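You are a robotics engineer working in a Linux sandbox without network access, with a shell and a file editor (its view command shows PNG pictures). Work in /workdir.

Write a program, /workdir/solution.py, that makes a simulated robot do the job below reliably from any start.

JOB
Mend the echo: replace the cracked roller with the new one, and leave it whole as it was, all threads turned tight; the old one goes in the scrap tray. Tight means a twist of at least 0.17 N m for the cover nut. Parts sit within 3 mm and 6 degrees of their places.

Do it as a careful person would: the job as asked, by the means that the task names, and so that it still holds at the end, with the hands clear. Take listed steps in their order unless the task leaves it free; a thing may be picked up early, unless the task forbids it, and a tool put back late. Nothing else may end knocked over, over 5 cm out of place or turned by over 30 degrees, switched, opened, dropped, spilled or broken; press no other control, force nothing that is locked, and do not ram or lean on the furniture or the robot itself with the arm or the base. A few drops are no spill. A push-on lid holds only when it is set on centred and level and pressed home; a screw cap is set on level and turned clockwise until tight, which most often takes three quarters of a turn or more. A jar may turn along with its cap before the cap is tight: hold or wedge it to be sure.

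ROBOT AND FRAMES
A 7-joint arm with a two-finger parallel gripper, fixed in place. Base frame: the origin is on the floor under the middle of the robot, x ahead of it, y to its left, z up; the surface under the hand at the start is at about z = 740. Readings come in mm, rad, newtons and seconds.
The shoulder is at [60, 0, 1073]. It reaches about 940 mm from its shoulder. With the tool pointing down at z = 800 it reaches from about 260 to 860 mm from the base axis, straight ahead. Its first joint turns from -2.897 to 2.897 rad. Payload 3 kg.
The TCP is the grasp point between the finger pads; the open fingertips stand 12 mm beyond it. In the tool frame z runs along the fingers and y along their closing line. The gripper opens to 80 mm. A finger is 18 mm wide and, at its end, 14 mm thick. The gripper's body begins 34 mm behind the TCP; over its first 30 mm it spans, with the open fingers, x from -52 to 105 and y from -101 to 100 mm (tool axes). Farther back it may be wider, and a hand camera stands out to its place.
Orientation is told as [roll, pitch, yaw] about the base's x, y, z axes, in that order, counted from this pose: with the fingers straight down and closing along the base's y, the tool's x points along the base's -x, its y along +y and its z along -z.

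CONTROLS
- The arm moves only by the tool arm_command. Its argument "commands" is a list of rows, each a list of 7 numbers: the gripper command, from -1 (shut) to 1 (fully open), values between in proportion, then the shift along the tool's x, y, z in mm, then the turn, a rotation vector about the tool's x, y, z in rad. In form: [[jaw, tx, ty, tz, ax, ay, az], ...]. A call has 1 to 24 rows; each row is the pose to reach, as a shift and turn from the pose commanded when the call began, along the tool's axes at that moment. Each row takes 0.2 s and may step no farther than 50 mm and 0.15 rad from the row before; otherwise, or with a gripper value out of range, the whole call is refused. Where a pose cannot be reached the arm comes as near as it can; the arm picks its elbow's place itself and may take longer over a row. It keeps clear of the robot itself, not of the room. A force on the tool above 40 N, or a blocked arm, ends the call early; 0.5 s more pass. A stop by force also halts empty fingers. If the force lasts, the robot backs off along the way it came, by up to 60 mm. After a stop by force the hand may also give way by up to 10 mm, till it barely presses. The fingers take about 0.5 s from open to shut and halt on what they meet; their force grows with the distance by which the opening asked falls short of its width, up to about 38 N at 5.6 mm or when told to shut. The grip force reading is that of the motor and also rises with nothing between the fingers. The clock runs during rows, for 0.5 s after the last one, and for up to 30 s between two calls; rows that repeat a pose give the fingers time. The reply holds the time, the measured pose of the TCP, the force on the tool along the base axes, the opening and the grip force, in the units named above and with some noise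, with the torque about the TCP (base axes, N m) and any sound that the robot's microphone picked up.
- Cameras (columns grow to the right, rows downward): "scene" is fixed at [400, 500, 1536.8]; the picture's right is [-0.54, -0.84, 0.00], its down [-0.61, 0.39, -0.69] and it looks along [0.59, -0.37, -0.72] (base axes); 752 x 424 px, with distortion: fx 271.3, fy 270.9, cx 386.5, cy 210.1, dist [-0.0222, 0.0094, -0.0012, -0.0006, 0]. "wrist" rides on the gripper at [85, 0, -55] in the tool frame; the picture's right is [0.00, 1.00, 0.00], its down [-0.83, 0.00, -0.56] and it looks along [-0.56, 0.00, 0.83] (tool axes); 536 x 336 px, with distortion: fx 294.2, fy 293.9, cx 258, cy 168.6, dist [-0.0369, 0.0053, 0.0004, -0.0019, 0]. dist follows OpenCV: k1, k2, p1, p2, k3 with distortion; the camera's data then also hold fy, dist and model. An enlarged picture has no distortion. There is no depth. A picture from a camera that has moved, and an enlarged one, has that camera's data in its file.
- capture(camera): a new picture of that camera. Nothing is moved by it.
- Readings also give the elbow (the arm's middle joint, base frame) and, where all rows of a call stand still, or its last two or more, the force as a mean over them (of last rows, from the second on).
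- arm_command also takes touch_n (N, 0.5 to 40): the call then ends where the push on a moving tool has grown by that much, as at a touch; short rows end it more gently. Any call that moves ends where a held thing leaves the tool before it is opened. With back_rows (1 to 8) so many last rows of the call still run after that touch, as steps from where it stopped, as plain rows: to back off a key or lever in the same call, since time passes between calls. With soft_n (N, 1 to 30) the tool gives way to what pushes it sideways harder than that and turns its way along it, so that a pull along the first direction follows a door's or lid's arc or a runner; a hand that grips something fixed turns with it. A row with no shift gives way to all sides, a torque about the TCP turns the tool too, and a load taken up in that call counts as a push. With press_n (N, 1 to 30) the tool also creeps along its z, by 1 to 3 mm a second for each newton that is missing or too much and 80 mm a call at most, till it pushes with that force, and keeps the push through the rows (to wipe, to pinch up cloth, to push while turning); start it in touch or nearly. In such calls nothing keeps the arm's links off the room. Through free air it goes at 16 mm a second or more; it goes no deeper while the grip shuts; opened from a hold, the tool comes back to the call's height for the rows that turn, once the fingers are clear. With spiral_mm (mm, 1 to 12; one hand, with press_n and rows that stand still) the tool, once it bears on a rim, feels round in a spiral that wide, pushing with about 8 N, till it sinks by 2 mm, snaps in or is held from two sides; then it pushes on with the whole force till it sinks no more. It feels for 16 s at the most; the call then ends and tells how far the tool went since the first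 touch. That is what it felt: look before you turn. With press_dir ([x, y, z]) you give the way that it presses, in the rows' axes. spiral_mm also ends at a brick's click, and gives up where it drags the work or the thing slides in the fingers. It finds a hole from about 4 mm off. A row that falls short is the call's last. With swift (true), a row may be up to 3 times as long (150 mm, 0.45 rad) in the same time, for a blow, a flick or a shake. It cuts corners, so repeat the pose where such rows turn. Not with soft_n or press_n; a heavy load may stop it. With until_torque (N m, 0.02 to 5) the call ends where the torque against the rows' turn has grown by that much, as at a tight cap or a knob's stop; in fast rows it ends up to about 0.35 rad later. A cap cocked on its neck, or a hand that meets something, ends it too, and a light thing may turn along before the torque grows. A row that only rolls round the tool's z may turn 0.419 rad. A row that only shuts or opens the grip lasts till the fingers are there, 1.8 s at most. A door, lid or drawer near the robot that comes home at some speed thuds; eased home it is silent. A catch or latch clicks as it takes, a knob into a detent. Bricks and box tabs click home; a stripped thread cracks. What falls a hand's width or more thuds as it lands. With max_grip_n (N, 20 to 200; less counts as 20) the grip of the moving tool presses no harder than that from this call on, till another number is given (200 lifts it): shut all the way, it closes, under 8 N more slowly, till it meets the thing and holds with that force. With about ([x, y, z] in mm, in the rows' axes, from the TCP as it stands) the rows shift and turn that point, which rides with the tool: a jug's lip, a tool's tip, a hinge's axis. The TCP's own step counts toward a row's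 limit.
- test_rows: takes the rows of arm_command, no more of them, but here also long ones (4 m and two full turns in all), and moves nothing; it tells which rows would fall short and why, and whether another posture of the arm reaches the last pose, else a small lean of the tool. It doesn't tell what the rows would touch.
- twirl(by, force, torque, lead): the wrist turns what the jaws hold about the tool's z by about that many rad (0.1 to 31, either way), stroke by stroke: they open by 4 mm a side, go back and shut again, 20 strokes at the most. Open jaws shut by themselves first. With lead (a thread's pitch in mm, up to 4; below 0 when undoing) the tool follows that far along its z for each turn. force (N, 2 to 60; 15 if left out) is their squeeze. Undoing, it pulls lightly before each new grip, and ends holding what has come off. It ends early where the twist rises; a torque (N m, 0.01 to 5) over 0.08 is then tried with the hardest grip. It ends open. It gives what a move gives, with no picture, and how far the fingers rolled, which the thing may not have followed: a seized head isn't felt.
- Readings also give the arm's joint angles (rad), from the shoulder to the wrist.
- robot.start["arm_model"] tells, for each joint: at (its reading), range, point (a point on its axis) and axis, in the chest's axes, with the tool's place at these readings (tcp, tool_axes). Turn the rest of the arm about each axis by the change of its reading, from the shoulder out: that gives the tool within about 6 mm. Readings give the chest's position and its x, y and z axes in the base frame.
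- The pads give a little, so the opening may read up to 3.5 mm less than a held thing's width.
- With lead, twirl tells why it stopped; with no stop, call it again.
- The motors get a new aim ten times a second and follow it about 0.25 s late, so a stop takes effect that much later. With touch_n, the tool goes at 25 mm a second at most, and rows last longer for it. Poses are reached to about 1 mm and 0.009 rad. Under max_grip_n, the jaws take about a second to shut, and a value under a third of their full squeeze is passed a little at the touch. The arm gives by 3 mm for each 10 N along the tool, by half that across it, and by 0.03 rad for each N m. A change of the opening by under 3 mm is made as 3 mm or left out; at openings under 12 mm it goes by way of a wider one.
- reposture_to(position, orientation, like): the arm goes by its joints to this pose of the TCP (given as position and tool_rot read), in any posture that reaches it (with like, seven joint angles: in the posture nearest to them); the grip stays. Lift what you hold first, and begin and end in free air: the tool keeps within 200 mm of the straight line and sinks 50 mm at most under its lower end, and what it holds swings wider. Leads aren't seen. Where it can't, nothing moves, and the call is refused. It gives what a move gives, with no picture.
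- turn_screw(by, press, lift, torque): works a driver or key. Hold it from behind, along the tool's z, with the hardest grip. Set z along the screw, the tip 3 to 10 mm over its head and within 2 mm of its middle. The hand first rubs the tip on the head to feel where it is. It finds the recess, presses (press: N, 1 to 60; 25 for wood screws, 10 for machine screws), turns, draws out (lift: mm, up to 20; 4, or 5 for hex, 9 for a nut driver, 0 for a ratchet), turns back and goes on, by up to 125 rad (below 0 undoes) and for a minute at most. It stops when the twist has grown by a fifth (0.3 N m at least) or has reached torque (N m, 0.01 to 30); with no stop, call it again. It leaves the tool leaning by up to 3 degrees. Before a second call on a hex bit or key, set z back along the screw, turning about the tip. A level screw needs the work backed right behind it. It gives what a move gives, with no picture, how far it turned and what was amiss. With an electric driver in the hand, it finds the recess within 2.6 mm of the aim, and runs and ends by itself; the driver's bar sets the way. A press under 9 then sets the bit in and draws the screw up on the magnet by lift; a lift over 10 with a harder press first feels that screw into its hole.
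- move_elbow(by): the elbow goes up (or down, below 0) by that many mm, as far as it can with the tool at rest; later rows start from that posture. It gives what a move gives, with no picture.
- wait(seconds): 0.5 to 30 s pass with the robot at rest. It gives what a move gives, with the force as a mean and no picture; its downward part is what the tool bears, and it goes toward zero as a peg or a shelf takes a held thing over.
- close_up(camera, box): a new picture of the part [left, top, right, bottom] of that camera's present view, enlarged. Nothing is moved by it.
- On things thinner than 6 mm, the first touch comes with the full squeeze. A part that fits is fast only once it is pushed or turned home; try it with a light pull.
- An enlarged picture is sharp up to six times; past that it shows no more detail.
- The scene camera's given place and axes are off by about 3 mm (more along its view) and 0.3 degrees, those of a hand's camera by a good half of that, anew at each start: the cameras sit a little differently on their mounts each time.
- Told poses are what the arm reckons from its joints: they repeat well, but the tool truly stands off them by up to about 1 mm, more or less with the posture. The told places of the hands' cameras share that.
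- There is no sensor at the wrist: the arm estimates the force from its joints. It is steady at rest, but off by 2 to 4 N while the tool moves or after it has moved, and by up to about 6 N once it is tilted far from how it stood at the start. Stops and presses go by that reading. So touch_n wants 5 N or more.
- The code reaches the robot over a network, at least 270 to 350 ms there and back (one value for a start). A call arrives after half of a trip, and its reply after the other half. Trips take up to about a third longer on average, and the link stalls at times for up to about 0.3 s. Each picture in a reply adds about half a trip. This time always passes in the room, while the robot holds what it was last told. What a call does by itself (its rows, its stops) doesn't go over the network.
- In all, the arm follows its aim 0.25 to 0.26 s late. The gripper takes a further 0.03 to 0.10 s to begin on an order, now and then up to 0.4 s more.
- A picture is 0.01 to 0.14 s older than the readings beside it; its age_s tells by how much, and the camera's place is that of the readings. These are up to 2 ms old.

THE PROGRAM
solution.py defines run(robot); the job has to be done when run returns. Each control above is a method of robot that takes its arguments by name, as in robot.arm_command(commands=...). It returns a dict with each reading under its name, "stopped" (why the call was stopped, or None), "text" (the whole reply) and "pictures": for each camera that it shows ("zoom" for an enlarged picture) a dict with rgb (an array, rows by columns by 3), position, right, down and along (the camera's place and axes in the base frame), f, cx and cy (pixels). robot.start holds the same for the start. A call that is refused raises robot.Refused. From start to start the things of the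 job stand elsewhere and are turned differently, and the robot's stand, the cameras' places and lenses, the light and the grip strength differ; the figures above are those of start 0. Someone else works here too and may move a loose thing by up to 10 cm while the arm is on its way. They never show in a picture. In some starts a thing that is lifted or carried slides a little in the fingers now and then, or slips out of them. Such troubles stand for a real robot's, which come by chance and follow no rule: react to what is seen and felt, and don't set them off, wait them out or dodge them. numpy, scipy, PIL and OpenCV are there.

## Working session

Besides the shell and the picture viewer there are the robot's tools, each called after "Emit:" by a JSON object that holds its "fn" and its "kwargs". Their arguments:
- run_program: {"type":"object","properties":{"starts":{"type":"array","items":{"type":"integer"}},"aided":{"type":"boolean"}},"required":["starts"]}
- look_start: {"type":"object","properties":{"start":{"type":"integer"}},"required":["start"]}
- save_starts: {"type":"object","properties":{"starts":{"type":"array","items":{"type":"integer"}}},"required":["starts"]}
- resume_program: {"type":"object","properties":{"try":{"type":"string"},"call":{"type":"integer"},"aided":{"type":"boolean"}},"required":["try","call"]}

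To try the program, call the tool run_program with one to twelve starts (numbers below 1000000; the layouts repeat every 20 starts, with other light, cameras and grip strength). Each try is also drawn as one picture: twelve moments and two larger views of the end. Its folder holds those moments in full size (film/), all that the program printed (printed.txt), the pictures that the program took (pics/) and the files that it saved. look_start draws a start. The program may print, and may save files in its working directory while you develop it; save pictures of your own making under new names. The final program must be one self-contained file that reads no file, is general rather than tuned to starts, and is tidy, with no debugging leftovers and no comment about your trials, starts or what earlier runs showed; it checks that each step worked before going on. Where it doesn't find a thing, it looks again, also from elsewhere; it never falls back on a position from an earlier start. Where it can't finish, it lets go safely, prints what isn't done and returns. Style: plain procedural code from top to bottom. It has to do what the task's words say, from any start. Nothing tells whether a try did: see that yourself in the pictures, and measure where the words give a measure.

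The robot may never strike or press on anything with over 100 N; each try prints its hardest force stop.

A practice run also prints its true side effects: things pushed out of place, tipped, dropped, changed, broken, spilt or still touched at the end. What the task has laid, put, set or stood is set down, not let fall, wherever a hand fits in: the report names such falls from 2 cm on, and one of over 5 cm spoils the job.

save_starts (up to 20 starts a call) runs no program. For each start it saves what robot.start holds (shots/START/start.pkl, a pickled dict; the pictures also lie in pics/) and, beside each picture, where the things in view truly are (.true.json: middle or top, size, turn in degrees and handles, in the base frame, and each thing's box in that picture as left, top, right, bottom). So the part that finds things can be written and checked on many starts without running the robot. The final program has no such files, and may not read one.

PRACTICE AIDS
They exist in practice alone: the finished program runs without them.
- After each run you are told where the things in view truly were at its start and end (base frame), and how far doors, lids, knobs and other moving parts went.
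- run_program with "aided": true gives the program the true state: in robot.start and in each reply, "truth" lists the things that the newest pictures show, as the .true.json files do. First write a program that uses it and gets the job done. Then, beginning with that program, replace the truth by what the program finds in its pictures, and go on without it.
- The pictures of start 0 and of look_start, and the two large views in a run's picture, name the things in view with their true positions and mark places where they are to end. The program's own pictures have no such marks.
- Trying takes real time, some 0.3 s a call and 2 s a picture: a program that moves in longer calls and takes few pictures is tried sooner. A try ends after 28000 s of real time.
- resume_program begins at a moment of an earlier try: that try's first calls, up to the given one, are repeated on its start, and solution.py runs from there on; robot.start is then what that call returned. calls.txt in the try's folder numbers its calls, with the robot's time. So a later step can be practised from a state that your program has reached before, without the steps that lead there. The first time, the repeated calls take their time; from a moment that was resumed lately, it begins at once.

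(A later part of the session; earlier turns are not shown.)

```bash
cd /workdir && cat src/c_parts.py src/d_plan.py
```

```text
# ---------------------------------------------------------------- the table and the loose things

def echo_distance(points, knobs=11.0):
    """Level distance from the echo's body and the knobs on its front; below 0 over it."""
    outside = abs(in_echo_frame(points)[..., :2] + (0, knobs / 2)) - (120, 80 + knobs / 2)
    return np.linalg.norm(np.maximum(outside, 0), axis=-1) + np.minimum(outside.max(-1), 0)


def behind_echo(eye, points):
    crossings = [points + (eye - points) * (z - points[..., 2:]) / (eye[2] - points[..., 2:])
                 for z in (TABLE_Z + 25, DECK_Z)]
    return (echo_distance(points) < 0) | (echo_distance(crossings[0]) < 0) | (echo_distance(crossings[1]) < 0)


def colours_at(view, points):
    """Log colours at a grid of points on the table, and where the view shows them."""
    pixels = project(view, points)
    colours = np.log(sample(cv2.GaussianBlur(view.rgb.astype(np.float32), (0, 0), 1.2), pixels) + 5)
    return colours, shown(view, points, pixels, 4) & ~behind_echo(eye_of(view), points)


def distance_map(mask):
    return cv2.distanceTransform(np.uint8(mask), cv2.DIST_L2, 5) * CELL


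def map_cells(values, points):
    last = len(values) - 1
    cells = np.clip(np.round((points[..., :2] / MAP_HALF + 1) * last / 2).astype(int), 0, last)
    return cells[..., 1], cells[..., 0]


def map_value(values, points):
    return values[map_cells(values, points)]


def map_table(views):
    """Map the table by its colour: the bare room round each spot, and where the hand may meet clutter."""
    grid = square_grid((0, 0), MAP_HALF, CELL, TABLE_Z)
    gap = echo_distance(grid)
    layers = [colours_at(view, grid) for view in views]
    near = np.concatenate([(colours[..., 0] - colours[..., 2])[seen & (gap > 25) & (gap < 130)]
                           for colours, seen in layers])
    counts, bounds = np.histogram(near, np.arange(-0.5, 0.7, 0.01))
    tint = bounds[np.argmax(gaussian_filter1d(counts.astype(float), 2))] + 0.005
    bare = np.zeros(gap.shape, bool)
    clutter = np.float32((reach_of(grid) > 450) & (gap > 30))
    for colours, seen in layers:
        warmth = colours[..., 0] - colours[..., 2] - tint
        plain = seen & (abs(warmth) < 0.07) & (np.linalg.norm(np.gradient(colours[..., 1]), axis=0) < 0.06)
        bare |= plain
        if plain.any():
            light_wood = (colours[..., 0] > np.median(colours[..., 0][plain])) & ~is_red(colours)
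            clutter = np.where(seen & (warmth > 0.3), 0.1 * light_wood, clutter)
    bare = cv2.morphologyEx(np.uint8(bare), cv2.MORPH_OPEN, np.ones((5, 5), np.uint8))
    _, labels, stats, _ = cv2.connectedComponentsWithStats(bare, connectivity=4)
    bare = np.isin(labels, [k for k in np.unique(labels[gap < 60]) if k and stats[k, cv2.CC_STAT_AREA] > 400])
    if not bare.any():
        raise Unfinished('no bare table was found')
    hull = cv2.convexHull(np.argwhere(bare)[:, ::-1].astype(np.int32))
    S.room = distance_map(bare)
    S.on_table = distance_map(cv2.fillConvexPoly(np.zeros(gap.shape, np.uint8), hull, 1) == 0) < 25
    clutter = cv2.morphologyEx(np.float32(clutter * ~bare), cv2.MORPH_OPEN, np.ones((9, 9), np.uint8))
    S.clutter = cv2.morphologyEx(clutter, cv2.MORPH_CLOSE, np.ones((15, 15), np.uint8)) * ~bare
    S.clutter_depth = distance_map(S.clutter > 0.5)


def is_red(colours):
    red, green, blue = np.moveaxis(colours, -1, 0)
    return (red - green > 0.42) & (red - green > 1.25 * (green - blue))


def find_tray(view):
    """The red tray's pose and area, and whether the view shows all of it; None if it shows none."""
    grid = square_grid(eye_of(view), 600, 3.0, TABLE_Z + 13)
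    colours, seen = colours_at(view, grid)
    red = np.uint8(is_red(colours) & seen & map_value(S.on_table, grid))
    red = cv2.morphologyEx(red, cv2.MORPH_CLOSE, np.ones((5, 5), np.uint8))
    best = None
    for contour in cv2.findContours(red, cv2.RETR_EXTERNAL, cv2.CHAIN_APPROX_NONE)[0]:
        middle, sides, angle = cv2.minAreaRect(np.float32(grid[contour[:, 0, 1], contour[:, 0, 0], :2]))
        area = 9 * cv2.contourArea(contour)
        if area > 2500 and max(sides) < 140 and (best is None or area > best.area):
            best = SimpleNamespace(pose=np.array([*middle, np.radians(angle)]), area=area,
                                   whole=min(sides) > 92 and area > 0.8 * sides[0] * sides[1])
    return best


# ---------------------------------------------------------------- the parts in pictures

def round_outline(part, middles, axes, eye):
    """The edges of round parts as seen from eye: points, tangents, sides and weights."""
    middles, axis = middles[..., None, :], axes[..., None, :, 2]
    sight = eye - middles
    upper = (sight * axis).sum(-1, keepdims=True) > 0
    axis = np.where(upper, axis, -axis)
    over = (sight * axis).sum(-1, keepdims=True)
    flat = sight - over * axis
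    toward = unit(flat)
    aside = np.cross(axis, toward)
    tables = [np.array([(*ring, angle, 0) for ring in rings
                        for angle in np.linspace(0, 2 * np.pi, 48 // len(rings), endpoint=False)]
                       + [(part.radius, far, 0, 1, angle, 1) for angle in np.linspace(-1.1, 1.1, 12)]
                       + [(part.radius, depth, 0, 1, angle, 2) for angle in (-1.5, 1.5)
                          for depth in np.linspace(near + 2, far - 2, 4)])
              for rings, (near, far) in ((part.above, part.wall), (part.below, part.height - np.flip(part.wall)))]
    radius, depth, sides, weights, angle, kind = np.split(np.where(upper, *tables), 6, axis=-1)
    points = middles + (part.height / 2 - depth) * axis + radius * (np.cos(angle) * toward + np.sin(angle) * aside)
    tangents = np.where(kind == 2, axis, np.cos(angle) * aside - np.sin(angle) * toward)
    distance = np.linalg.norm(sight, axis=-1, keepdims=True)
    wall = np.clip((np.linalg.norm(flat, axis=-1, keepdims=True) - part.radius) / distance / 0.3, 0, 1)
    face = np.clip((over - part.height / 2) / distance / 0.2, 0, 1)
    weights *= np.where(kind > 0, wall, np.where((radius < 0.8 * part.radius) | (np.cos(angle) > 0), face, depth != 1))
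    return points, tangents, sides[..., 0], weights[..., 0]


def cover_edges():
    """Points, tangents and thicknesses of the end frames and ears, and of the clear hood's long edges."""
    half = [polyline(np.array(corners, float), step, thickness, z) for corners, step, thickness, z in (
        ([(79.5, 13), (79.5, 25), (73.5, 25), (73.5, -25), (79.5, -25), (79.5, -13)], 5.0, 3.0, 10.0),
        ([(82, -12), (110, -12), (110, 12), (82, 12)], 5.0, 3.0, 10.0),
        ([(70, 25), (-70, 25)], 14.0, 0.0, 10.0), ([(70, 25), (-70, 25)], 20.0, 0.0, -10.0))]
    points, tangents, thicknesses = (np.concatenate(column) for column in zip(*half))
    return np.vstack([points, points * [-1, -1, 1]]), np.vstack([tangents, -tangents]), np.tile(thicknesses, 2)


COVER_EDGES = cover_edges()


def cover_outline(middles, axes, eye):
    points, tangents, thicknesses = COVER_EDGES
    points = middles[..., None, :] + points @ np.swapaxes(axes, -1, -2)
    tangents = np.broadcast_to(tangents @ np.swapaxes(axes, -1, -2), points.shape)
    up = axes[..., None, :, 2]
    facing = ((eye - points) * np.cross(tangents, up)).sum(-1) > 0
    return points - (facing * thicknesses)[..., None] * up, tangents, np.zeros(facing.shape), np.ones(facing.shape)


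def part_outline(part, middles, axes, view):
    if part is COVER:
        return cover_outline(middles, axes, eye_of(view))
    return round_outline(part, middles, axes, eye_of(view))


def pixels_per_mm(view, points):
    return view.focal[0] / np.median(np.linalg.norm(points - eye_of(view), axis=-1))


def pose_scores(views, part, middles, axes, grain):
    """How well the views confirm each of many poses of a part, from 0 to 1; grain is the error allowed.

    Of several views the best two count, each by its weakest direction, so that straight edges don't pass for a part.
    """
    scores = np.zeros((len(views), len(middles), 4))
    for view, row in zip(views, scores):
        slopes = gradient(view.grey, max(0.9, 0.6 * grain * pixels_per_mm(view, middles)))
        for first in range(0, len(middles), 2000):
            some = slice(first, first + 2000)
            row[some] = edge_support(view, slopes, part_outline(part, middles[some], axes[some], view))
    if len(views) == 1:
        return scores[0].mean(-1)
    return np.sqrt(np.sort(scores.min(-1).clip(0), axis=0)[-2:].prod(0))


def nudged(middles, axes, steps):
    return middles + steps[..., :3], Rotation.from_rotvec(steps[..., 3:]).as_matrix() @ axes


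def fit_pose(views, part, middle, axes, freedom, grain):
    """The score, middle and axes of the pose that fits the views best.

    Each row of freedom is a shift and a turn by which the part may be off the given pose, either way.
    """
    random = np.random.default_rng(0)
    freedom = np.array(freedom, float)
    count = 250 * len(freedom) ** 2
    best = np.zeros((1, len(freedom)))
    for spread, coarseness in ((1.0, 0.8), (0.3, 0.4), (0.15, 0.1), (0.06, 0.0)):
        tries = random.choice(best, count) + spread * random.uniform(-1, 1, (count, len(freedom)))
        tries = np.vstack([best, np.clip(tries, -1, 1)])
        scores = pose_scores(views, part, *nudged(middle, axes, tries @ freedom), grain + coarseness)
        best = tries[np.argsort(0.04 * np.linalg.norm(tries, axis=-1) - scores)[:round(100 * spread)]]
        best = np.vstack([best, np.zeros(len(freedom))])

    def outline_of(numbers, view):
        return part_outline(part, *nudged(middle, axes, numbers @ freedom), view)

    scale = pixels_per_mm(views[0], middle)
    numbers = fit_edges(views, outline_of, best[0], np.full(len(freedom), 0.1),
                        (max(2, round(0.6 * scale)), max(2, round(0.35 * scale))))[0]
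    return (scores.max(), *nudged(middle, axes, numbers @ freedom))


def freedom_of(shifts=(), turns=()):
    return [[*shift, 0, 0, 0] for shift in shifts] + [[0, 0, 0, *turn] for turn in turns]


# ---------------------------------------------------------------- what stands on the table

def seated_axes():
    """The axes of a fitted part. The cover's x points the way in which the hand faces while it holds it."""
    return turn_z(S.echo[2] + S.cover_side)


def new_item(name, part, place, spot=None, worn=False):
    """A part of the job, as fitted. place is where on the echo it belongs, spot where on the deck it waits."""
    return SimpleNamespace(name=name, part=part, place=place, spot=spot, worn=worn, lost=False, fast=True,
                           middle=on_echo(place, part.seat), axes=seated_axes(), strokes=THREAD_STROKES, misses=[])


def surface_of(part, step):
    """Points on a part in its own frame."""
    if part is COVER:
        return np.vstack([block((-80, 80), (-25, 25), (10, 10), step), block((-110, 110), (-12, 12), (10, 10), step),
                          block((-80, 80), (-25, -25), (-10, 8), step), block((-80, 80), (25, 25), (-10, 8), step)])
    radius, angle, z = block((0, part.radius / step), (0, 2 * np.pi * part.radius / step),
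                             (-part.height / 2 / step, part.height / 2 / step), 1.0).T * step
    skin = (radius == radius.max()) | (abs(z) == z.max())
    radius[(part is NUT) & (z < -2.6)] *= 0.6
    return np.stack([radius * np.cos(angle / part.radius), radius * np.sin(angle / part.radius), z], -1)[skin]


ECHO_POINTS = np.vstack([block((x - dx, x + dx), (y - dy, y + dy), (z, z), 1.3) for x, y, dx, dy, z in FIXTURES])
TAPE_POINTS = polyline(np.array(TAPE_LOOP, float), 1.0, 0, 812.0)[0]
TRAY_POINTS = block((-49, 49), (-49, 49), (TABLE_Z, TABLE_Z), 1.3)
TRAY_POINTS[:, 2] += np.where(abs(TRAY_POINTS[:, :2]).max(-1) > 45, 26, 4)


def height_map(but=None, tape=True):
    """The height of the table and of the known things on it, leaving out one part."""
    points = np.vstack([placed(ECHO_POINTS, S.echo), placed(TRAY_POINTS, S.tray)] + [placed(TAPE_POINTS, S.echo)] * tape
                       + [item.middle + surface_of(item.part, 1.3) @ item.axes.T for item in S.items
                          if item is not but and item is not S.held and not item.lost])
    ground = np.full((1001, 1001), TABLE_Z, np.float32)
    np.maximum.at(ground, map_cells(ground, points), points[:, 2])
    return ground


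def widened(ground, margin):
    size = 2 * round(margin / 2) + 1
    return cv2.dilate(ground, cv2.getStructuringElement(cv2.MORPH_ELLIPSE, (size, size)))


def map_strangers():
    """The height to allow for whatever else stands on the table; the leaflets rise away from their feet."""
    strange = cv2.resize(np.uint8(S.room == 0), (1001, 1001)) & (widened(height_map(), 14) == TABLE_Z)
    rise = cv2.resize(np.minimum(3 * S.clutter_depth, 120), (1001, 1001))
    S.strangers = TABLE_Z + 52 * cv2.morphologyEx(strange, cv2.MORPH_OPEN, np.ones((7, 7), np.uint8)) + rise


def headroom(ground, origins, offsets):
    """How far the lowest of some points is over the ground, for each of many origins."""
    points = origins[..., None, :] + offsets
    return (points[..., 2] - map_value(ground, points)).min(-1)


# ---------------------------------------------------------------- room for the hand

HAND_BODY = np.vstack([block((-52, 105), (-101, 101), (-34, -34), 8.0),
                       block((-70, -70), (-70, 70), (-240, -70), 14.0)])
HAND_BULK = block((-52, 105), (-101, 101), (-34, -34), 25.0)


def finger_points(opening):
    finger = np.vstack([block((-9, 9), (0, thickness), (z, z), 4.0)
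                        for z, thickness in ((12, 14), (0, 16), (-12, 20), (-24, 24))]) + (0, opening / 2, 0)
    return np.vstack([finger, finger * (1, -1, 1)])


def wrist_turn(yaw, point):
    """A tool yaw counted from the arm's direction, within the last joint's range."""
    return wrap(yaw - azimuth(np.asarray(point).T) - 0.785) + 0.785


def posture_cost(tcps, yaw, pitch):
    """How awkward a pose is for the arm: stretched, with a straight wrist or near the last joint's stop."""
    x, _, z = tool_axes(yaw, pitch).T
    outward = unit(at_height(tcps - at_height(SHOULDER, 0.0), 0.0))
    for _ in range(3):
        side = unit(outward - (outward @ z)[:, None] * z)
        span = tcps - 207 * z - 88 * side - at_height(SHOULDER, SHOULDER_Z)
        length = np.linalg.norm(span, axis=-1, keepdims=True)
        level = unit(at_height(span, 0.0))
        slope = np.arcsin(span[:, 2:] / length) - np.arccos(np.clip((length ** 2 + 47500) / (786 * length), -1, 1))
        outward = np.cos(slope + 0.21) * level + np.sin(slope + 0.21) * UP
    bend = np.arccos(outward @ z)
    turn = wrap(np.arctan2(np.cross(side, x) @ z, -side @ x) - 0.785) + 0.785
    beyond = (length[:, 0] > 705) | (np.maximum(abs(turn - 0.785), abs(wrist_turn(yaw, tcps) - 0.785)) > 2.45)
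    return RULED_OUT * beyond + 30 * np.maximum(0, 0.3 - bend) + 1.5 * abs(turn - 0.4)


def clearance_maps(item):
    """For the fingers, the ground without a part at growing margins; last, the ground for the hand's body."""
    ground = height_map(but=item)
    return [height_map(item, tape=False), *(widened(ground, margin) for margin in (2, 5, 10)), widened(height_map(), 7)]


def hand_cost(maps, tcps, yaw, pitch, opening):
    """How bad it is to have the hand at each of these places."""
    axes = tool_axes(yaw, pitch)
    body_room = headroom(maps[-1], tcps, HAND_BODY @ axes.T)
    cost = RULED_OUT * (body_room < 2) + 0.7 * np.maximum(0, 14 - body_room) + posture_cost(tcps, yaw, pitch)
    fingers, bulk = finger_points(opening) @ axes.T, HAND_BULK @ axes.T
    for ground, penalty in zip(maps, (RULED_OUT, 50, 12, 3)):
        cost += penalty * (headroom(ground, tcps, fingers) < 1)
    if pitch:
        cost += 40 * (headroom(S.strangers, tcps, bulk) < -20)
    return cost + 60 * map_value(S.clutter, tcps[:, None] + bulk).mean(-1)


def tilt_cost(tilt):
    """How bad it is to let go of a part so far from upright: it rights itself, lies down or stands on its head."""
    return np.interp(abs(tilt), (0, 0.5, 0.7, 1.9, 2.1, np.pi), (0, 15, 50, 70, 130, 150))


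def levelling_pitch(part, axes_in_tool):
    """The tool's pitch at which a held part stands upright. A roller does so on either face."""
    x, _, z = axes_in_tool[:, 2]
    pitch = np.arctan2(x, -z)
    return wrap(2 * pitch - 0.4) / 2 + 0.2 if part is ROLLER else pitch


def closing_lines(item):
    """The tool's yaws for gripping a part, each with its span between the fingers and the least that may shrink to."""
    part, axis = item.part, item.axes[:, 2]
    if part is COVER:
        return [(yaw_of(item.axes), part.width, part.width)]
    yaws = np.arange(0, 2 * np.pi, np.pi / 24) + (S.echo[2] if abs(axis[2]) > 0.97 else np.arctan2(axis[1], axis[0]))
    slants = np.arcsin(np.minimum([abs(axis @ heading(yaw + np.pi / 2)) for yaw in yaws], 1))
    spans = part.width * np.cos(slants) + part.height * np.sin(slants)
    return zip(yaws, spans, np.where(slants < 0.14, part.width, part.height))


def misses_near(item, middle):
    return [(yaw, pitch) for where, yaw, pitch in item.misses if np.linalg.norm(where - middle) < 8]


def times_tried(item, yaw, pitch):
    return sum(abs(np.sin(yaw - a)) < 0.3 and abs(pitch - b) < 0.15 for a, b in misses_near(item, item.middle))


def wall_between_pads(item, tcps, yaw, pitch):
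    """How many mm of a round part's wall lie between the pads."""
    depths = np.linspace(*item.part.wall, 21)
    line = item.middle + np.outer(item.part.height / 2 - depths, item.axes[:, 2])
    x, _, z = np.moveaxis((line - tcps[:, None]) @ tool_axes(yaw, pitch), -1, 0)
    return ((abs(x) < 8) & (z < 11)).mean(-1) * np.ptp(depths)


def choose_grasp(item):
    """The best way to take a part as it lies, so that it can be set down upright."""
    part, maps, options = item.part, clearance_maps(item), []
    grip = part.grip if abs(item.axes[2, 2]) > 0.9 else 3.0
    asides = np.arange(-48.0, 49.0, 12.0) if part is COVER else (-4.5, 0.0, 4.5)
    aside, lift = np.reshape(np.meshgrid(asides, (-1.5, 0.0, 1.5, 3.0, 4.5, 6.0)), (2, -1))
    for yaw, span, width in closing_lines(item):
        along = item.axes[:, 0] if part is COVER else heading(yaw)
        tcps = item.middle + aside[:, None] * along + (grip + lift[:, None]) * UP
        for pitch in PITCHES:
            level = levelling_pitch(part, tool_axes(yaw, pitch).T @ item.axes)
            left = level - np.clip(level, *LEAN_RANGE)
            cost = 12 * abs(pitch) + 1.5 * (span - width) + 30 * times_tried(item, yaw, pitch)
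            if width != part.width:
                cost += (95 + 90 * abs(item.axes[2, 2])) * (not item.worn)
            elif not item.worn:
                cost += 20 * (abs(level) > 0.1) + tilt_cost(left)
            if part is not COVER and width == part.width:
                cost += 30 * np.maximum(0, 5.5 - wall_between_pads(item, tcps, yaw, pitch))
            for play in (10, 5):
                costs = cost + 3 * (abs(lift) + 10 - play) + 6.5 * np.sqrt(abs(aside))
                costs += hand_cost(maps, tcps, yaw, pitch, span + play)
                options.append(SimpleNamespace(cost=costs.min(), offset=tcps[np.argmin(costs)] - item.middle, yaw=yaw,
                                               pitch=pitch, span=span, width=width, opening=span + play))
    return min(options, key=lambda option: option.cost)


def resting_tcps(spots, floor, yaw, pitch):
    """The TCPs at which the held part stands on a floor with its middle over the spots."""
    axes = tool_axes(yaw, pitch)
    lowest = (surface_of(S.held.part, 3.0) @ (axes @ S.held_axes).T)[:, 2].min()
    return at_height(spots, floor - lowest) - axes @ S.held_middle


def choose_place(spots, floor, spot_costs):
    """The best of some spots to stand the held part on, as upright as can be: cost, TCP, yaw and pitch."""
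    item, maps, options = S.held, clearance_maps(S.held), []
    square = S.held_width == item.part.width
    level, yaws = levelling_pitch(item.part, S.held_axes) * square, S.tray[2] + np.arange(0, 2 * np.pi, np.pi / 12)
    grips = at_height(spots, floor + item.part.height / 2 + item.part.grip)
    taking = np.array([hand_cost(maps, grips, yaw, 0.0, item.part.width + 10) for yaw in yaws]) * (not item.worn)
    if item.part is not COVER:
        upright = square and LEAN_RANGE[0] <= level <= LEAN_RANGE[1]
        taking[:] = taking.min(0) + (0 if upright else 0.5 * np.minimum(taking, 100).mean(0))
    for pitch in np.unique(np.clip(level, *np.multiply(LEAN_RANGE, [[1.0], [0.9], [0.75], [0.3]]).T)):
        for yaw, taking_costs in zip(yaws, taking):
            axes, tcps = tool_axes(yaw, pitch), resting_tcps(spots, floor, yaw, pitch)
            lowest = min((finger_points(0) @ axes[2]).min(), (HAND_BODY @ axes[2]).min() - 1.5)
            hover = np.clip(1.5 + floor - tcps[0, 2] - lowest, 0, 15)
            tcps += hover * UP
            outline = (S.held_middle + surface_of(item.part, 12.0) @ S.held_axes.T) @ axes.T
            costs = np.maximum(hand_cost(maps, tcps, yaw, pitch, S.opening + 10), taking_costs) + hover
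            costs += spot_costs(tcps[:, None] + outline) + RULED_OUT * (headroom(maps[3], tcps, outline) < -3)
            costs += 5 * abs(wrist_turn(yaw, tcps) - wrist_turn(S.angles[2], S.position)) + tilt_cost(level - pitch)
            options.append((costs.min(), *tcps[np.argmin(costs)], yaw, pitch))
    cost, *tcp, yaw, pitch = min(options)
    return cost, np.array(tcp), yaw, pitch


def table_cost(item, outlines, start):
    """How bad it is to bring a part from start to each of these outlines on the table."""
    others = [other.middle for other in S.items if other is not item and other.middle[2] < TABLE_Z + 20]
    crowding = sum(np.maximum(0, 120 - np.linalg.norm(outlines - other, axis=-1).min(-1)) for other in others)
    room = map_value(S.room, outlines).min(-1)
    return (RULED_OUT * (room < 2) + 0.5 * np.maximum(0, 40 - room) + 0.12 * crowding
            + 0.05 * np.linalg.norm(outlines.mean(1) - start, axis=-1))


def table_place():
    """Where and how the hand best stands the held part on the bare table."""
    spots = square_grid(S.position, 400, 16.0, TABLE_Z).reshape(-1, 3)
    spots = spots[(map_value(S.room, spots) > S.held.part.radius + 6) & (reach_of(spots) > 320)]
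    return choose_place(spots, TABLE_Z, lambda outlines: table_cost(S.held, outlines, S.position))


def choose_drag(item):
    """The best way to slide a part, with the fingertips on its top, to where the hand has room to take it."""
    part, maps, options = item.part, clearance_maps(item), []
    shifts = square_grid((0, 0), 150, 10.0, 0.0).reshape(-1, 3)
    outline = item.middle + surface_of(part, part.radius / 3) @ item.axes.T
    yaws = np.array([yaw for yaw, _, _ in closing_lines(item)])
    costs = np.min([hand_cost(maps, item.middle + part.grip * UP + shifts, yaw, 0.0, part.width + 10)
                    for yaw in yaws[::6]], axis=0)
    costs += table_cost(item, shifts[:, None] + outline, item.middle) + 0.1 * np.linalg.norm(shifts, axis=-1)
    costs += sum(200 * (headroom(maps[0], share * shifts, outline) < -3) for share in np.linspace(0.2, 1, 5))
    shift, top = shifts[np.argmin(costs)], at_height(item.middle, outline[:, 2].max())
    yaws, opening = (yaws + [-np.pi / 2, np.pi / 2], 60.0) if part is COVER else (yaws, 0.0)
    for yaw in yaws:
        for pitch in (*PITCHES, -0.5, 0.85, 0.95):
            tcp = top - tool_axes(yaw, pitch) @ (-8 * np.sign(pitch), 0, 12)
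            cost = hand_cost(maps, np.array([tcp, tcp + shift]), yaw, pitch, opening).max() + 12 * abs(pitch)
            options.append(SimpleNamespace(cost=cost + 30 * times_tried(item, yaw, pitch), shift=shift, tcp=tcp,
                                           yaw=yaw, pitch=pitch, opening=opening))
    return min(options, key=lambda option: option.cost)


def tray_place():
    """Where and how the hand best stands the held part in the tray."""
    spots = placed(square_grid((0, 0), 18, 6.0, 0.0).reshape(-1, 3), S.tray)
    return choose_place(spots, TABLE_Z + 4, lambda _: 0.2 * np.linalg.norm(spots[:, :2] - S.tray[:2], axis=-1))
```

```bash
cd /workdir && cat src/e_motion.py src/f_find.py
```

```text
# ---------------------------------------------------------------- the arm

def read(reply):
    S.reply, S.opening = reply, reply['gripper_width']
    S.position, S.angles = np.array(reply['position'], float), np.array(reply['tool_rot'], float)
    S.axes = euler_axes(S.angles) @ FINGERS_DOWN


def jaw_for(opening):
    return float(np.clip(opening / 40 - 1, -1, 1))


def note_hold(item, width):
    S.held, S.held_width = item, width
    S.held_middle, S.held_axes = (item.middle - S.position) @ S.axes * [1, 0, 1], S.axes.T @ item.axes


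def note_release():
    item, S.held = S.held, None
    item.middle, item.axes = S.position + S.axes @ S.held_middle, S.axes @ S.held_axes
    return item


def send(rows, **options):
    """Run rows and tell whether they ran to their end. Raises Setback if the held part is gone."""
    read(S.robot.arm_command(commands=np.array(rows, float).tolist(), **options))
    S.jaw, S.stopped = rows[-1][0], S.reply['stopped'] or ''
    S.heard += S.reply.get('heard') or ''
    if S.held is not None and (S.opening < S.held_width - 4 or 'left the tool' in S.stopped):
        item = note_release()
        item.lost = True
        raise Setback(f'the {item.name} slipped out of the fingers')
    return not S.stopped and 'out of reach' not in S.reply['text']


def set_grip(opening, **options):
    return send([[jaw_for(opening), 0, 0, 0, 0, 0, 0]], **options)


def line_to(target, yaw, pitch, step):
    """Poses from the present one to a target, turning the way that the wrist allows; yaw None keeps the turn."""
    start, end = np.r_[S.position, S.angles], np.r_[target, S.angles]
    if yaw is not None:
        turn = wrist_turn(yaw, target) - wrist_turn(start[5], start) + wrap(azimuth(target) - azimuth(start))
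        end[3:] = 0.0, pitch, start[5] + turn
    count = max(np.linalg.norm((end - start)[:3]) / step, np.linalg.norm((end - start)[3:]) / 0.13)
    return np.linspace(start, end, int(count) + 2)


def follow(poses, opening=None, **options):
    """Go through poses, each a position and three angles. Tells whether the hand got to the last."""
    jaw = S.jaw if opening is None else jaw_for(opening)
    for some in np.array_split(poses, (len(poses) + 21) // 22):
        turns = Rotation.from_matrix(S.axes.T @ euler_axes(some[:, 3:]) @ FINGERS_DOWN).as_rotvec()
        if not send([[jaw, *(pose[:3] - S.position) @ S.axes, *turn] for pose, turn in zip(some, turns)], **options):
            return False
    return True


def move(target, yaw=None, pitch=0.0, opening=None, step=40.0, **options):
    return follow(line_to(target, yaw, pitch, step)[1:], opening, **options)


def rise(z, **options):
    return move(at_height(S.position, z), **options)


def mind_elbow():
    """Bring the elbow back over the arm if it has wandered aside, which would take the first joint to its stop."""
    twist, side = abs(S.reply['joint angles'][2]), azimuth(S.position)
    with suppress(S.robot.Refused):
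        if twist > 1.5:
            move(at_height(SHOULDER + 470 * heading(side)[:2], 1090.0), side)
            if S.position[2] > 1070:
                read(S.robot.reposture_to(position=S.position.tolist(), orientation=S.angles.tolist(),
                                          like=[float(side), 0.0, 0.0, 2.1, 0.0, 1.0, 0.0]))
        elif twist > 0.6:
            read(S.robot.move_elbow(by=300))


def travel(target, yaw, pitch=0.0, opening=None):
    """Take the empty hand up, over and down to a pose."""
    z = max(TRAVEL_Z + 70 * max(abs(pitch), abs(S.angles[1])), target[2])
    if S.position[2] > z - 25 or rise(z):
        mind_elbow()
        if move(at_height(target, z), yaw, pitch, opening) and target[2] < z - 0.5:
            move(target, yaw, pitch)


def carry(target, yaw, pitch):
    """Bring the held part over a target, low over whatever lies on the way. A long turn is made at the lower end."""
    poses = line_to(at_height(target, S.position[2]), yaw, pitch, 22.0)
    index, way = np.arange(len(poses)), poses[-1, :2] - poses[0, :2]
    shares = np.minimum(index / (int(np.linalg.norm(way) / 22) + 1), 1)
    poses[:, :2] = poses[0, :2] + np.outer(shares if target[2] < S.position[2] else 1 - shares[::-1], way)
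    ground = widened(np.maximum(height_map(), S.strangers), 8)
    slack = (0, 0, 10 if S.held.part is COVER else 0)
    load = np.vstack([S.held_middle + slack + surface_of(S.held.part, 6.0) @ S.held_axes.T,
                      finger_points(S.opening), HAND_BODY])
    needed = np.array([11 - headroom(ground, at_height(pose, 0.0), load @ (euler_axes(pose[3:]) @ FINGERS_DOWN).T)
                       for pose in poses])
    needed[[0, -1]] = np.maximum(needed[[0, -1]], (S.position[2], target[2]))
    poses[:, 2] = (needed - 24 * np.maximum(abs(index[:, None] - index) - 1, 0)).max(1)
    if not follow(np.vstack([line_to(poses[0, :3], None, 0.0, 16.0)[1:], poses])):
        raise Setback(f'the hand was stopped on its way with the {S.held.name}')


def look():
    return view_of(S.robot.capture(camera='wrist')['pictures']['wrist'])


def look_closely(point, zoom):
    """An enlarged picture round a point."""
    known = S.first_view
    middle = project(known, known.position + known.axes @ S.axes.T @ (point - S.position))
    size = np.array(known.grey.shape[::-1])
    corner = np.clip(middle - size / zoom / 2, 0, size - size / zoom)
    box = [int(value) for value in (*corner, *(corner + size / zoom))]
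    return view_of(S.robot.close_up(camera='wrist', box=box)['pictures']['zoom'])


def look_at(point, yaw, height, closely=False, opening=80.0):
    """Bring the camera's axis onto a point, with the TCP so much higher, and take a picture."""
    travel(point + height * UP - (0.675 * height - 48) * heading(yaw), yaw, 0.0, opening)
    return look_closely(point, (height + 55) / 52) if closely else look()


def is_hidden(point, yaw):
    """Whether the echo hides a spot on the table from a hand that faces this way."""
    return point[2] < DECK_Z and behind_echo(point + 300 * UP - 200 * heading(yaw), at_height(point, TABLE_Z))


def view_yaws(point):
    """Tool yaws for looking at a point from up to four sides, those first from which the echo does not hide it."""
    near, far = azimuth(point) + np.array([(0.8, -0.7), (2.3, -1.6)])
    hands = {yaw: point - 65 * heading(yaw) + HAND_BULK @ tool_axes(yaw).T for yaw in far}
    yaws = [*near, *(yaw for yaw in far if map_value(S.clutter_depth, hands[yaw]).max() < 125)]
    return sorted(yaws, key=lambda yaw: is_hidden(point, yaw))


# ---------------------------------------------------------------- finding the echo, the tray and the new roller

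def survey(angle, reach=490.0):
    angle = np.clip(angle, -1.4, 1.9)
    travel(at_height(SHOULDER + reach * heading(angle)[:2], 1070.0), angle, 0.33, 80.0)
    return look()


def find_echo(scene):
    """Find the echo, measure it and the hand camera's mounting, and return the views from high up."""
    hint = azimuth(deck_candidates([scene, S.first_view], 1)[0])
    for middle in (hint, azimuth(S.position), hint + 1.0, hint - 1.0):
        views = [survey(middle + side) for side in (-0.4, 0.0, 0.4)]
        pose, share = find_deck(views)
        if share < 0.8:
            guess = deck_candidates(views, 1)[0]
            views.append(survey(azimuth(guess), np.clip(reach_of(guess) - 60, 380, 600)))
            pose, share = find_deck(views)
        if share > 0.72:
            break
    else:
        raise Unfinished('the echo was not found')
    S.echo = face_front(views, pose)
    S.cover_side = min((0.0, np.pi), key=lambda side: abs(wrist_turn(S.echo[2] + side, S.echo) - 0.6))
    for yaw, z, back in ((S.echo[2] + np.pi / 2, 980, 50), (azimuth(pose) + 2.35, 910, 50),
                         (azimuth(pose) + 0.8, 910, 40), (azimuth(pose) - 0.8, 910, 50)):
        travel(at_height(pose, z) - back * heading(yaw), yaw)
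        views.append(look())
    if calibrate(views) < 0.55:
        raise Unfinished('the echo could not be measured')
    return views[:-3]


def check_echo(view):
    """Measure the echo anew in a view from nearby."""
    pose, share, _ = fit_edges([view], deck_outline, S.echo, (2, 2, 0.02), (8, 4, 2))
    if share < 0.4:
        rough, rough_share = find_deck([view])
        rough[2] = S.echo[2] + wrap(2 * (rough[2] - S.echo[2])) / 2
        if rough_share > 0.6:
            pose, share, _ = fit_edges([view], deck_outline, rough, (2, 2, 0.02), (8, 4, 2))
    if share > 0.4:
        S.echo = pose


def look_over_echo():
    middle = on_echo((0, 0), DECK_Z)
    check_echo(look_at(middle, view_yaws(middle)[0], 190))


def map_room(views):
    """Map the table and find the tray. Returns the middle of the new roller."""
    for more in ((), ((0.8, 490), (-0.8, 490)), ((-0.4, 380), (0.4, 380), (0.4, 600), (-0.4, 600))):
        views = views + [survey(azimuth(S.echo) + side, reach) for side, reach in more]
        map_table(views)
        trays = [tray for tray in map(find_tray, views) if tray]
        middles = square_grid(S.echo, 600, 2.5, TABLE_Z + ROLLER.height / 2).reshape(-1, 3)
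        middles = middles[map_value(S.on_table, middles) & (map_value(S.room, middles) < 1)
                          & (echo_distance(middles) > 10)]
        upright = np.broadcast_to(np.eye(3), (len(middles), 3, 3))
        scores = np.max([pose_scores([view], ROLLER, middles, upright, 1.9) for view in views], axis=0)
        if trays and scores.max() > 0.6:
            S.tray = max(trays, key=lambda tray: (tray.whole, tray.area)).pose
            return middles[np.argmax(scores)]
    raise Unfinished('the new roller or the scrap tray was not found')


def check_tray():
    """Measure the tray anew from above."""
    for yaw in view_yaws(at_height(S.tray, TABLE_Z)):
        tray = find_tray(look_at(at_height(S.tray, TABLE_Z), yaw, 200))
        if tray:
            S.tray = tray.pose
            if tray.whole:
                return
    raise Setback('the scrap tray was not seen')


# ---------------------------------------------------------------- finding a part

def resting_poses(item, around, half, step):
    """Middles and axes of the ways in which a part can lie within half (mm) of a point."""
    part, ground = item.part, height_map(but=item)
    if part is COVER:
        yaws = yaw_of(item.axes) + np.arange(-half, half + 1, step) / 110
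        choices = [euler_axes([(0, pitch, yaw) for pitch in np.linspace(-0.6, 0.6, 13)]) for yaw in yaws]
    else:
        ground = -widened(-ground, 4)
        yaws = np.arange(0, 2 * np.pi, np.pi / (12 if half < 30 else 6))
        choices = [euler_axes([(0, eighths * np.pi / 4, yaw)]) for eighths in range(3 if part is ROLLER else 5)
                   for yaw in (yaws if eighths % 4 else [0])]
    spots, skin = square_grid(around, half, step, 0.0).reshape(-1, 3), surface_of(part, part.radius / 2)
    middles, axes = [], []
    for tips in choices:
        heights = np.array([-headroom(ground, spots, skin @ tip.T) for tip in tips])
        middles.append(spots + heights.min(0)[:, None] * UP)
        axes.append(tips[heights.argmin(0)])
    for z in np.linspace(part.seat, part.tip, 4)[:3]:
        if echo_offset(around, item.place) < 1.4 * half:
            middles.append([on_echo(item.place, z)])
            axes.append([seated_axes()])
    return np.vstack(middles), np.vstack(axes)


def is_leaning(part, axes):
    return part is not COVER and 0.3 < abs(axes[2, 2]) < 0.95


def likeliest(views, item, around, half, step, count):
    """The resting poses that the views confirm best, as scores, middles and axes, all well apart."""
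    middles, axes = resting_poses(item, around, half, step)
    scores = pose_scores(views, item.part, middles, axes, 0.65 * step)
    scores *= 1 - 0.002 * np.minimum(np.linalg.norm((middles - item.middle)[:, :2], axis=-1), 120)
    scores[(reach_of(middles) > 830) | ~map_value(S.on_table, middles)] = 0
    for other in S.items:
        if other is not item and not other.lost and COVER not in (other.part, item.part):
            scores[np.linalg.norm(middles - other.middle, axis=-1) < 11] = 0
    poses = []
    for _ in range(count):
        best = np.argmax(scores)
        poses.append((scores[best], middles[best], axes[best]))
        alike = (axes[:, :, 2] @ axes[best, :, 2] > 0.8) | (half > 30)
        scores[alike & (np.linalg.norm(middles - middles[best], axis=-1) < min(20, half / 2))] = 0
    return poses


def sliding(part, axes, reach):
    """The freedom of a part that keeps its height and its tilt."""
    turn = 0.05 if part is COVER else 0.3 * (abs(axes[2, 2]) < 0.97)
    return freedom_of(reach * np.eye(3)[:2], [turn * UP] if turn else [])


def is_other_roller(views, item, middle, axes):
    """Whether a roller is plainly not the one sought: the old one is brown where the new one is black."""
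    points = middle + 0.85 * surface_of(ROLLER, 2.0)[None] @ axes.T
    colours = np.log(np.hstack([sample(view.rgb, project(view, points)) for view in views]) + 5.0)
    redness = np.median(colours[..., 0] - colours[..., 1])
    return redness < 0.22 if item.worn else redness > 0.42


def best_pose(views, item):
    """The score, middle and axes of the pose near a part's last one that close views confirm best."""
    part = item.part

    def slid(middle, axes, bonus=0.0):
        score, *pose = fit_pose(views, part, middle, axes, sliding(part, axes, 3), 0.7)
        return (score + bonus - 0.07 * is_leaning(part, axes), *pose)

    fits = [slid(item.middle, item.axes, 0.05 * (not item.lost))]
    if fits[0][0] > 0.7 and not item.lost and part is not COVER:
        return fits[0]
    fits += [slid(middle, axes) for _, middle, axes in likeliest(views, item, item.middle, 16, 2.0, 5)]
    for _, middle, axes in sorted(fits, key=lambda fit: -fit[0])[:2]:
        turns = axes.T * [[0.4], [0.1], [0.04]] if part is COVER else 0.5 * axes.T[:2]
        for over in (1, -1) if part in (NUT, CAP) else (1,):
            score, *pose = fit_pose(views, part, middle, axes * (1, over, over), freedom_of(5 * np.eye(3), turns), 0.7)
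            fits.append((score - 0.07, *pose))
    return max(fits, key=lambda fit: fit[0])


def locate(item):
    """Look at a part from two sides, or from all if in doubt, and note how it lies. Tells whether it is there."""
    part, point, views = item.part, item.middle, []
    height = max(TRAVEL_Z - point[2], 150 if part is COVER else 75)
    for yaws in np.split(np.array(view_yaws(point)), [2]):
        views += [look_at(point, yaw, height, part is not COVER) for yaw in yaws]
        score, middle, axes = best_pose(views, item)
        needed = LEAST_SCORE + max(0.055 * (len(views) - 2), 0.03 * (len(misses_near(item, middle)) - 1))
        if not 0.7 * LEAST_SCORE < score < needed:
            break
    if score < needed or (part is ROLLER and is_other_roller(views, item, middle, axes)):
        return False
    item.middle, item.axes, item.lost = middle, axes, False
    return True


def search(item):
    """Look for a part round where it was last, and then farther off."""
    last, axes, item.lost = item.middle, item.axes, True
    for offset in [np.zeros(3)] + [200 * heading(azimuth(last) + k * np.pi / 3) for k in (3, 2, 4, 1, 5, 0)]:
        around = at_height(last + offset, map_value(widened(height_map(), 30), last + offset).clip(0, DECK_Z))
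        if not (map_value(S.on_table, around) and 300 < reach_of(around) < 820):
            continue
        views = [look_at(around, yaw, 170) for yaw in view_yaws(around)]
        if echo_distance(around) < 0:
            check_echo(views[0])
        item.middle, item.axes = last, axes
        guesses = likeliest(views, item, around, 120, 4.0 if item.part is COVER else 3.0, 5)
        for score, item.middle, item.axes in guesses:
            if score > 0.6 * LEAST_SCORE and locate(item):
                return
    item.middle, item.axes = last, axes
    raise Missing(f'the {item.name} was not found')


def find(item):
    """Note how a part lies now. If it seems a little off its pin, it may be the echo that has shifted."""
    if item.lost or not locate(item):
        search(item)
    if 2 < echo_offset(item.middle, item.place) < 14:
        look_over_echo()


def inspect_held():
    """Measure how the held part sits between the fingers. A shift along the line of sight is the least sure."""
    part, (x, y, z) = S.held.part, S.axes.T
    middle, axes = S.position + S.axes @ S.held_middle, S.axes @ S.held_axes
    if part is COVER:
        view, freedom = look(), freedom_of([3 * y, 12 * x, 20 * z], [0.15 * y])
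    else:
        view, freedom = look_closely(middle, 3), freedom_of([3 * y, 7 * x, 7 * z], [0.3 * y])
    score, seen_middle, seen_axes = fit_pose([view], part, middle, axes, freedom, 0.4)
    step = np.r_[(seen_middle - middle) @ S.axes, Rotation.from_matrix(seen_axes @ axes.T).as_rotvec() @ S.axes]
    step[1] = 0.0
    sight = np.r_[unit((middle - eye_of(view)) @ S.axes), 0, 0, 0]
    across = step - (step @ sight) * sight
    if score > (0.2 if part is COVER else 0.4):
        has_slid = np.linalg.norm(across * [1, 1, 1, 20, 20, 20]) > 1.5 or abs(step @ sight) > 5
        S.held_middle, S.held_axes = nudged(S.held_middle, S.held_axes, step if has_slid else across / 2)
```

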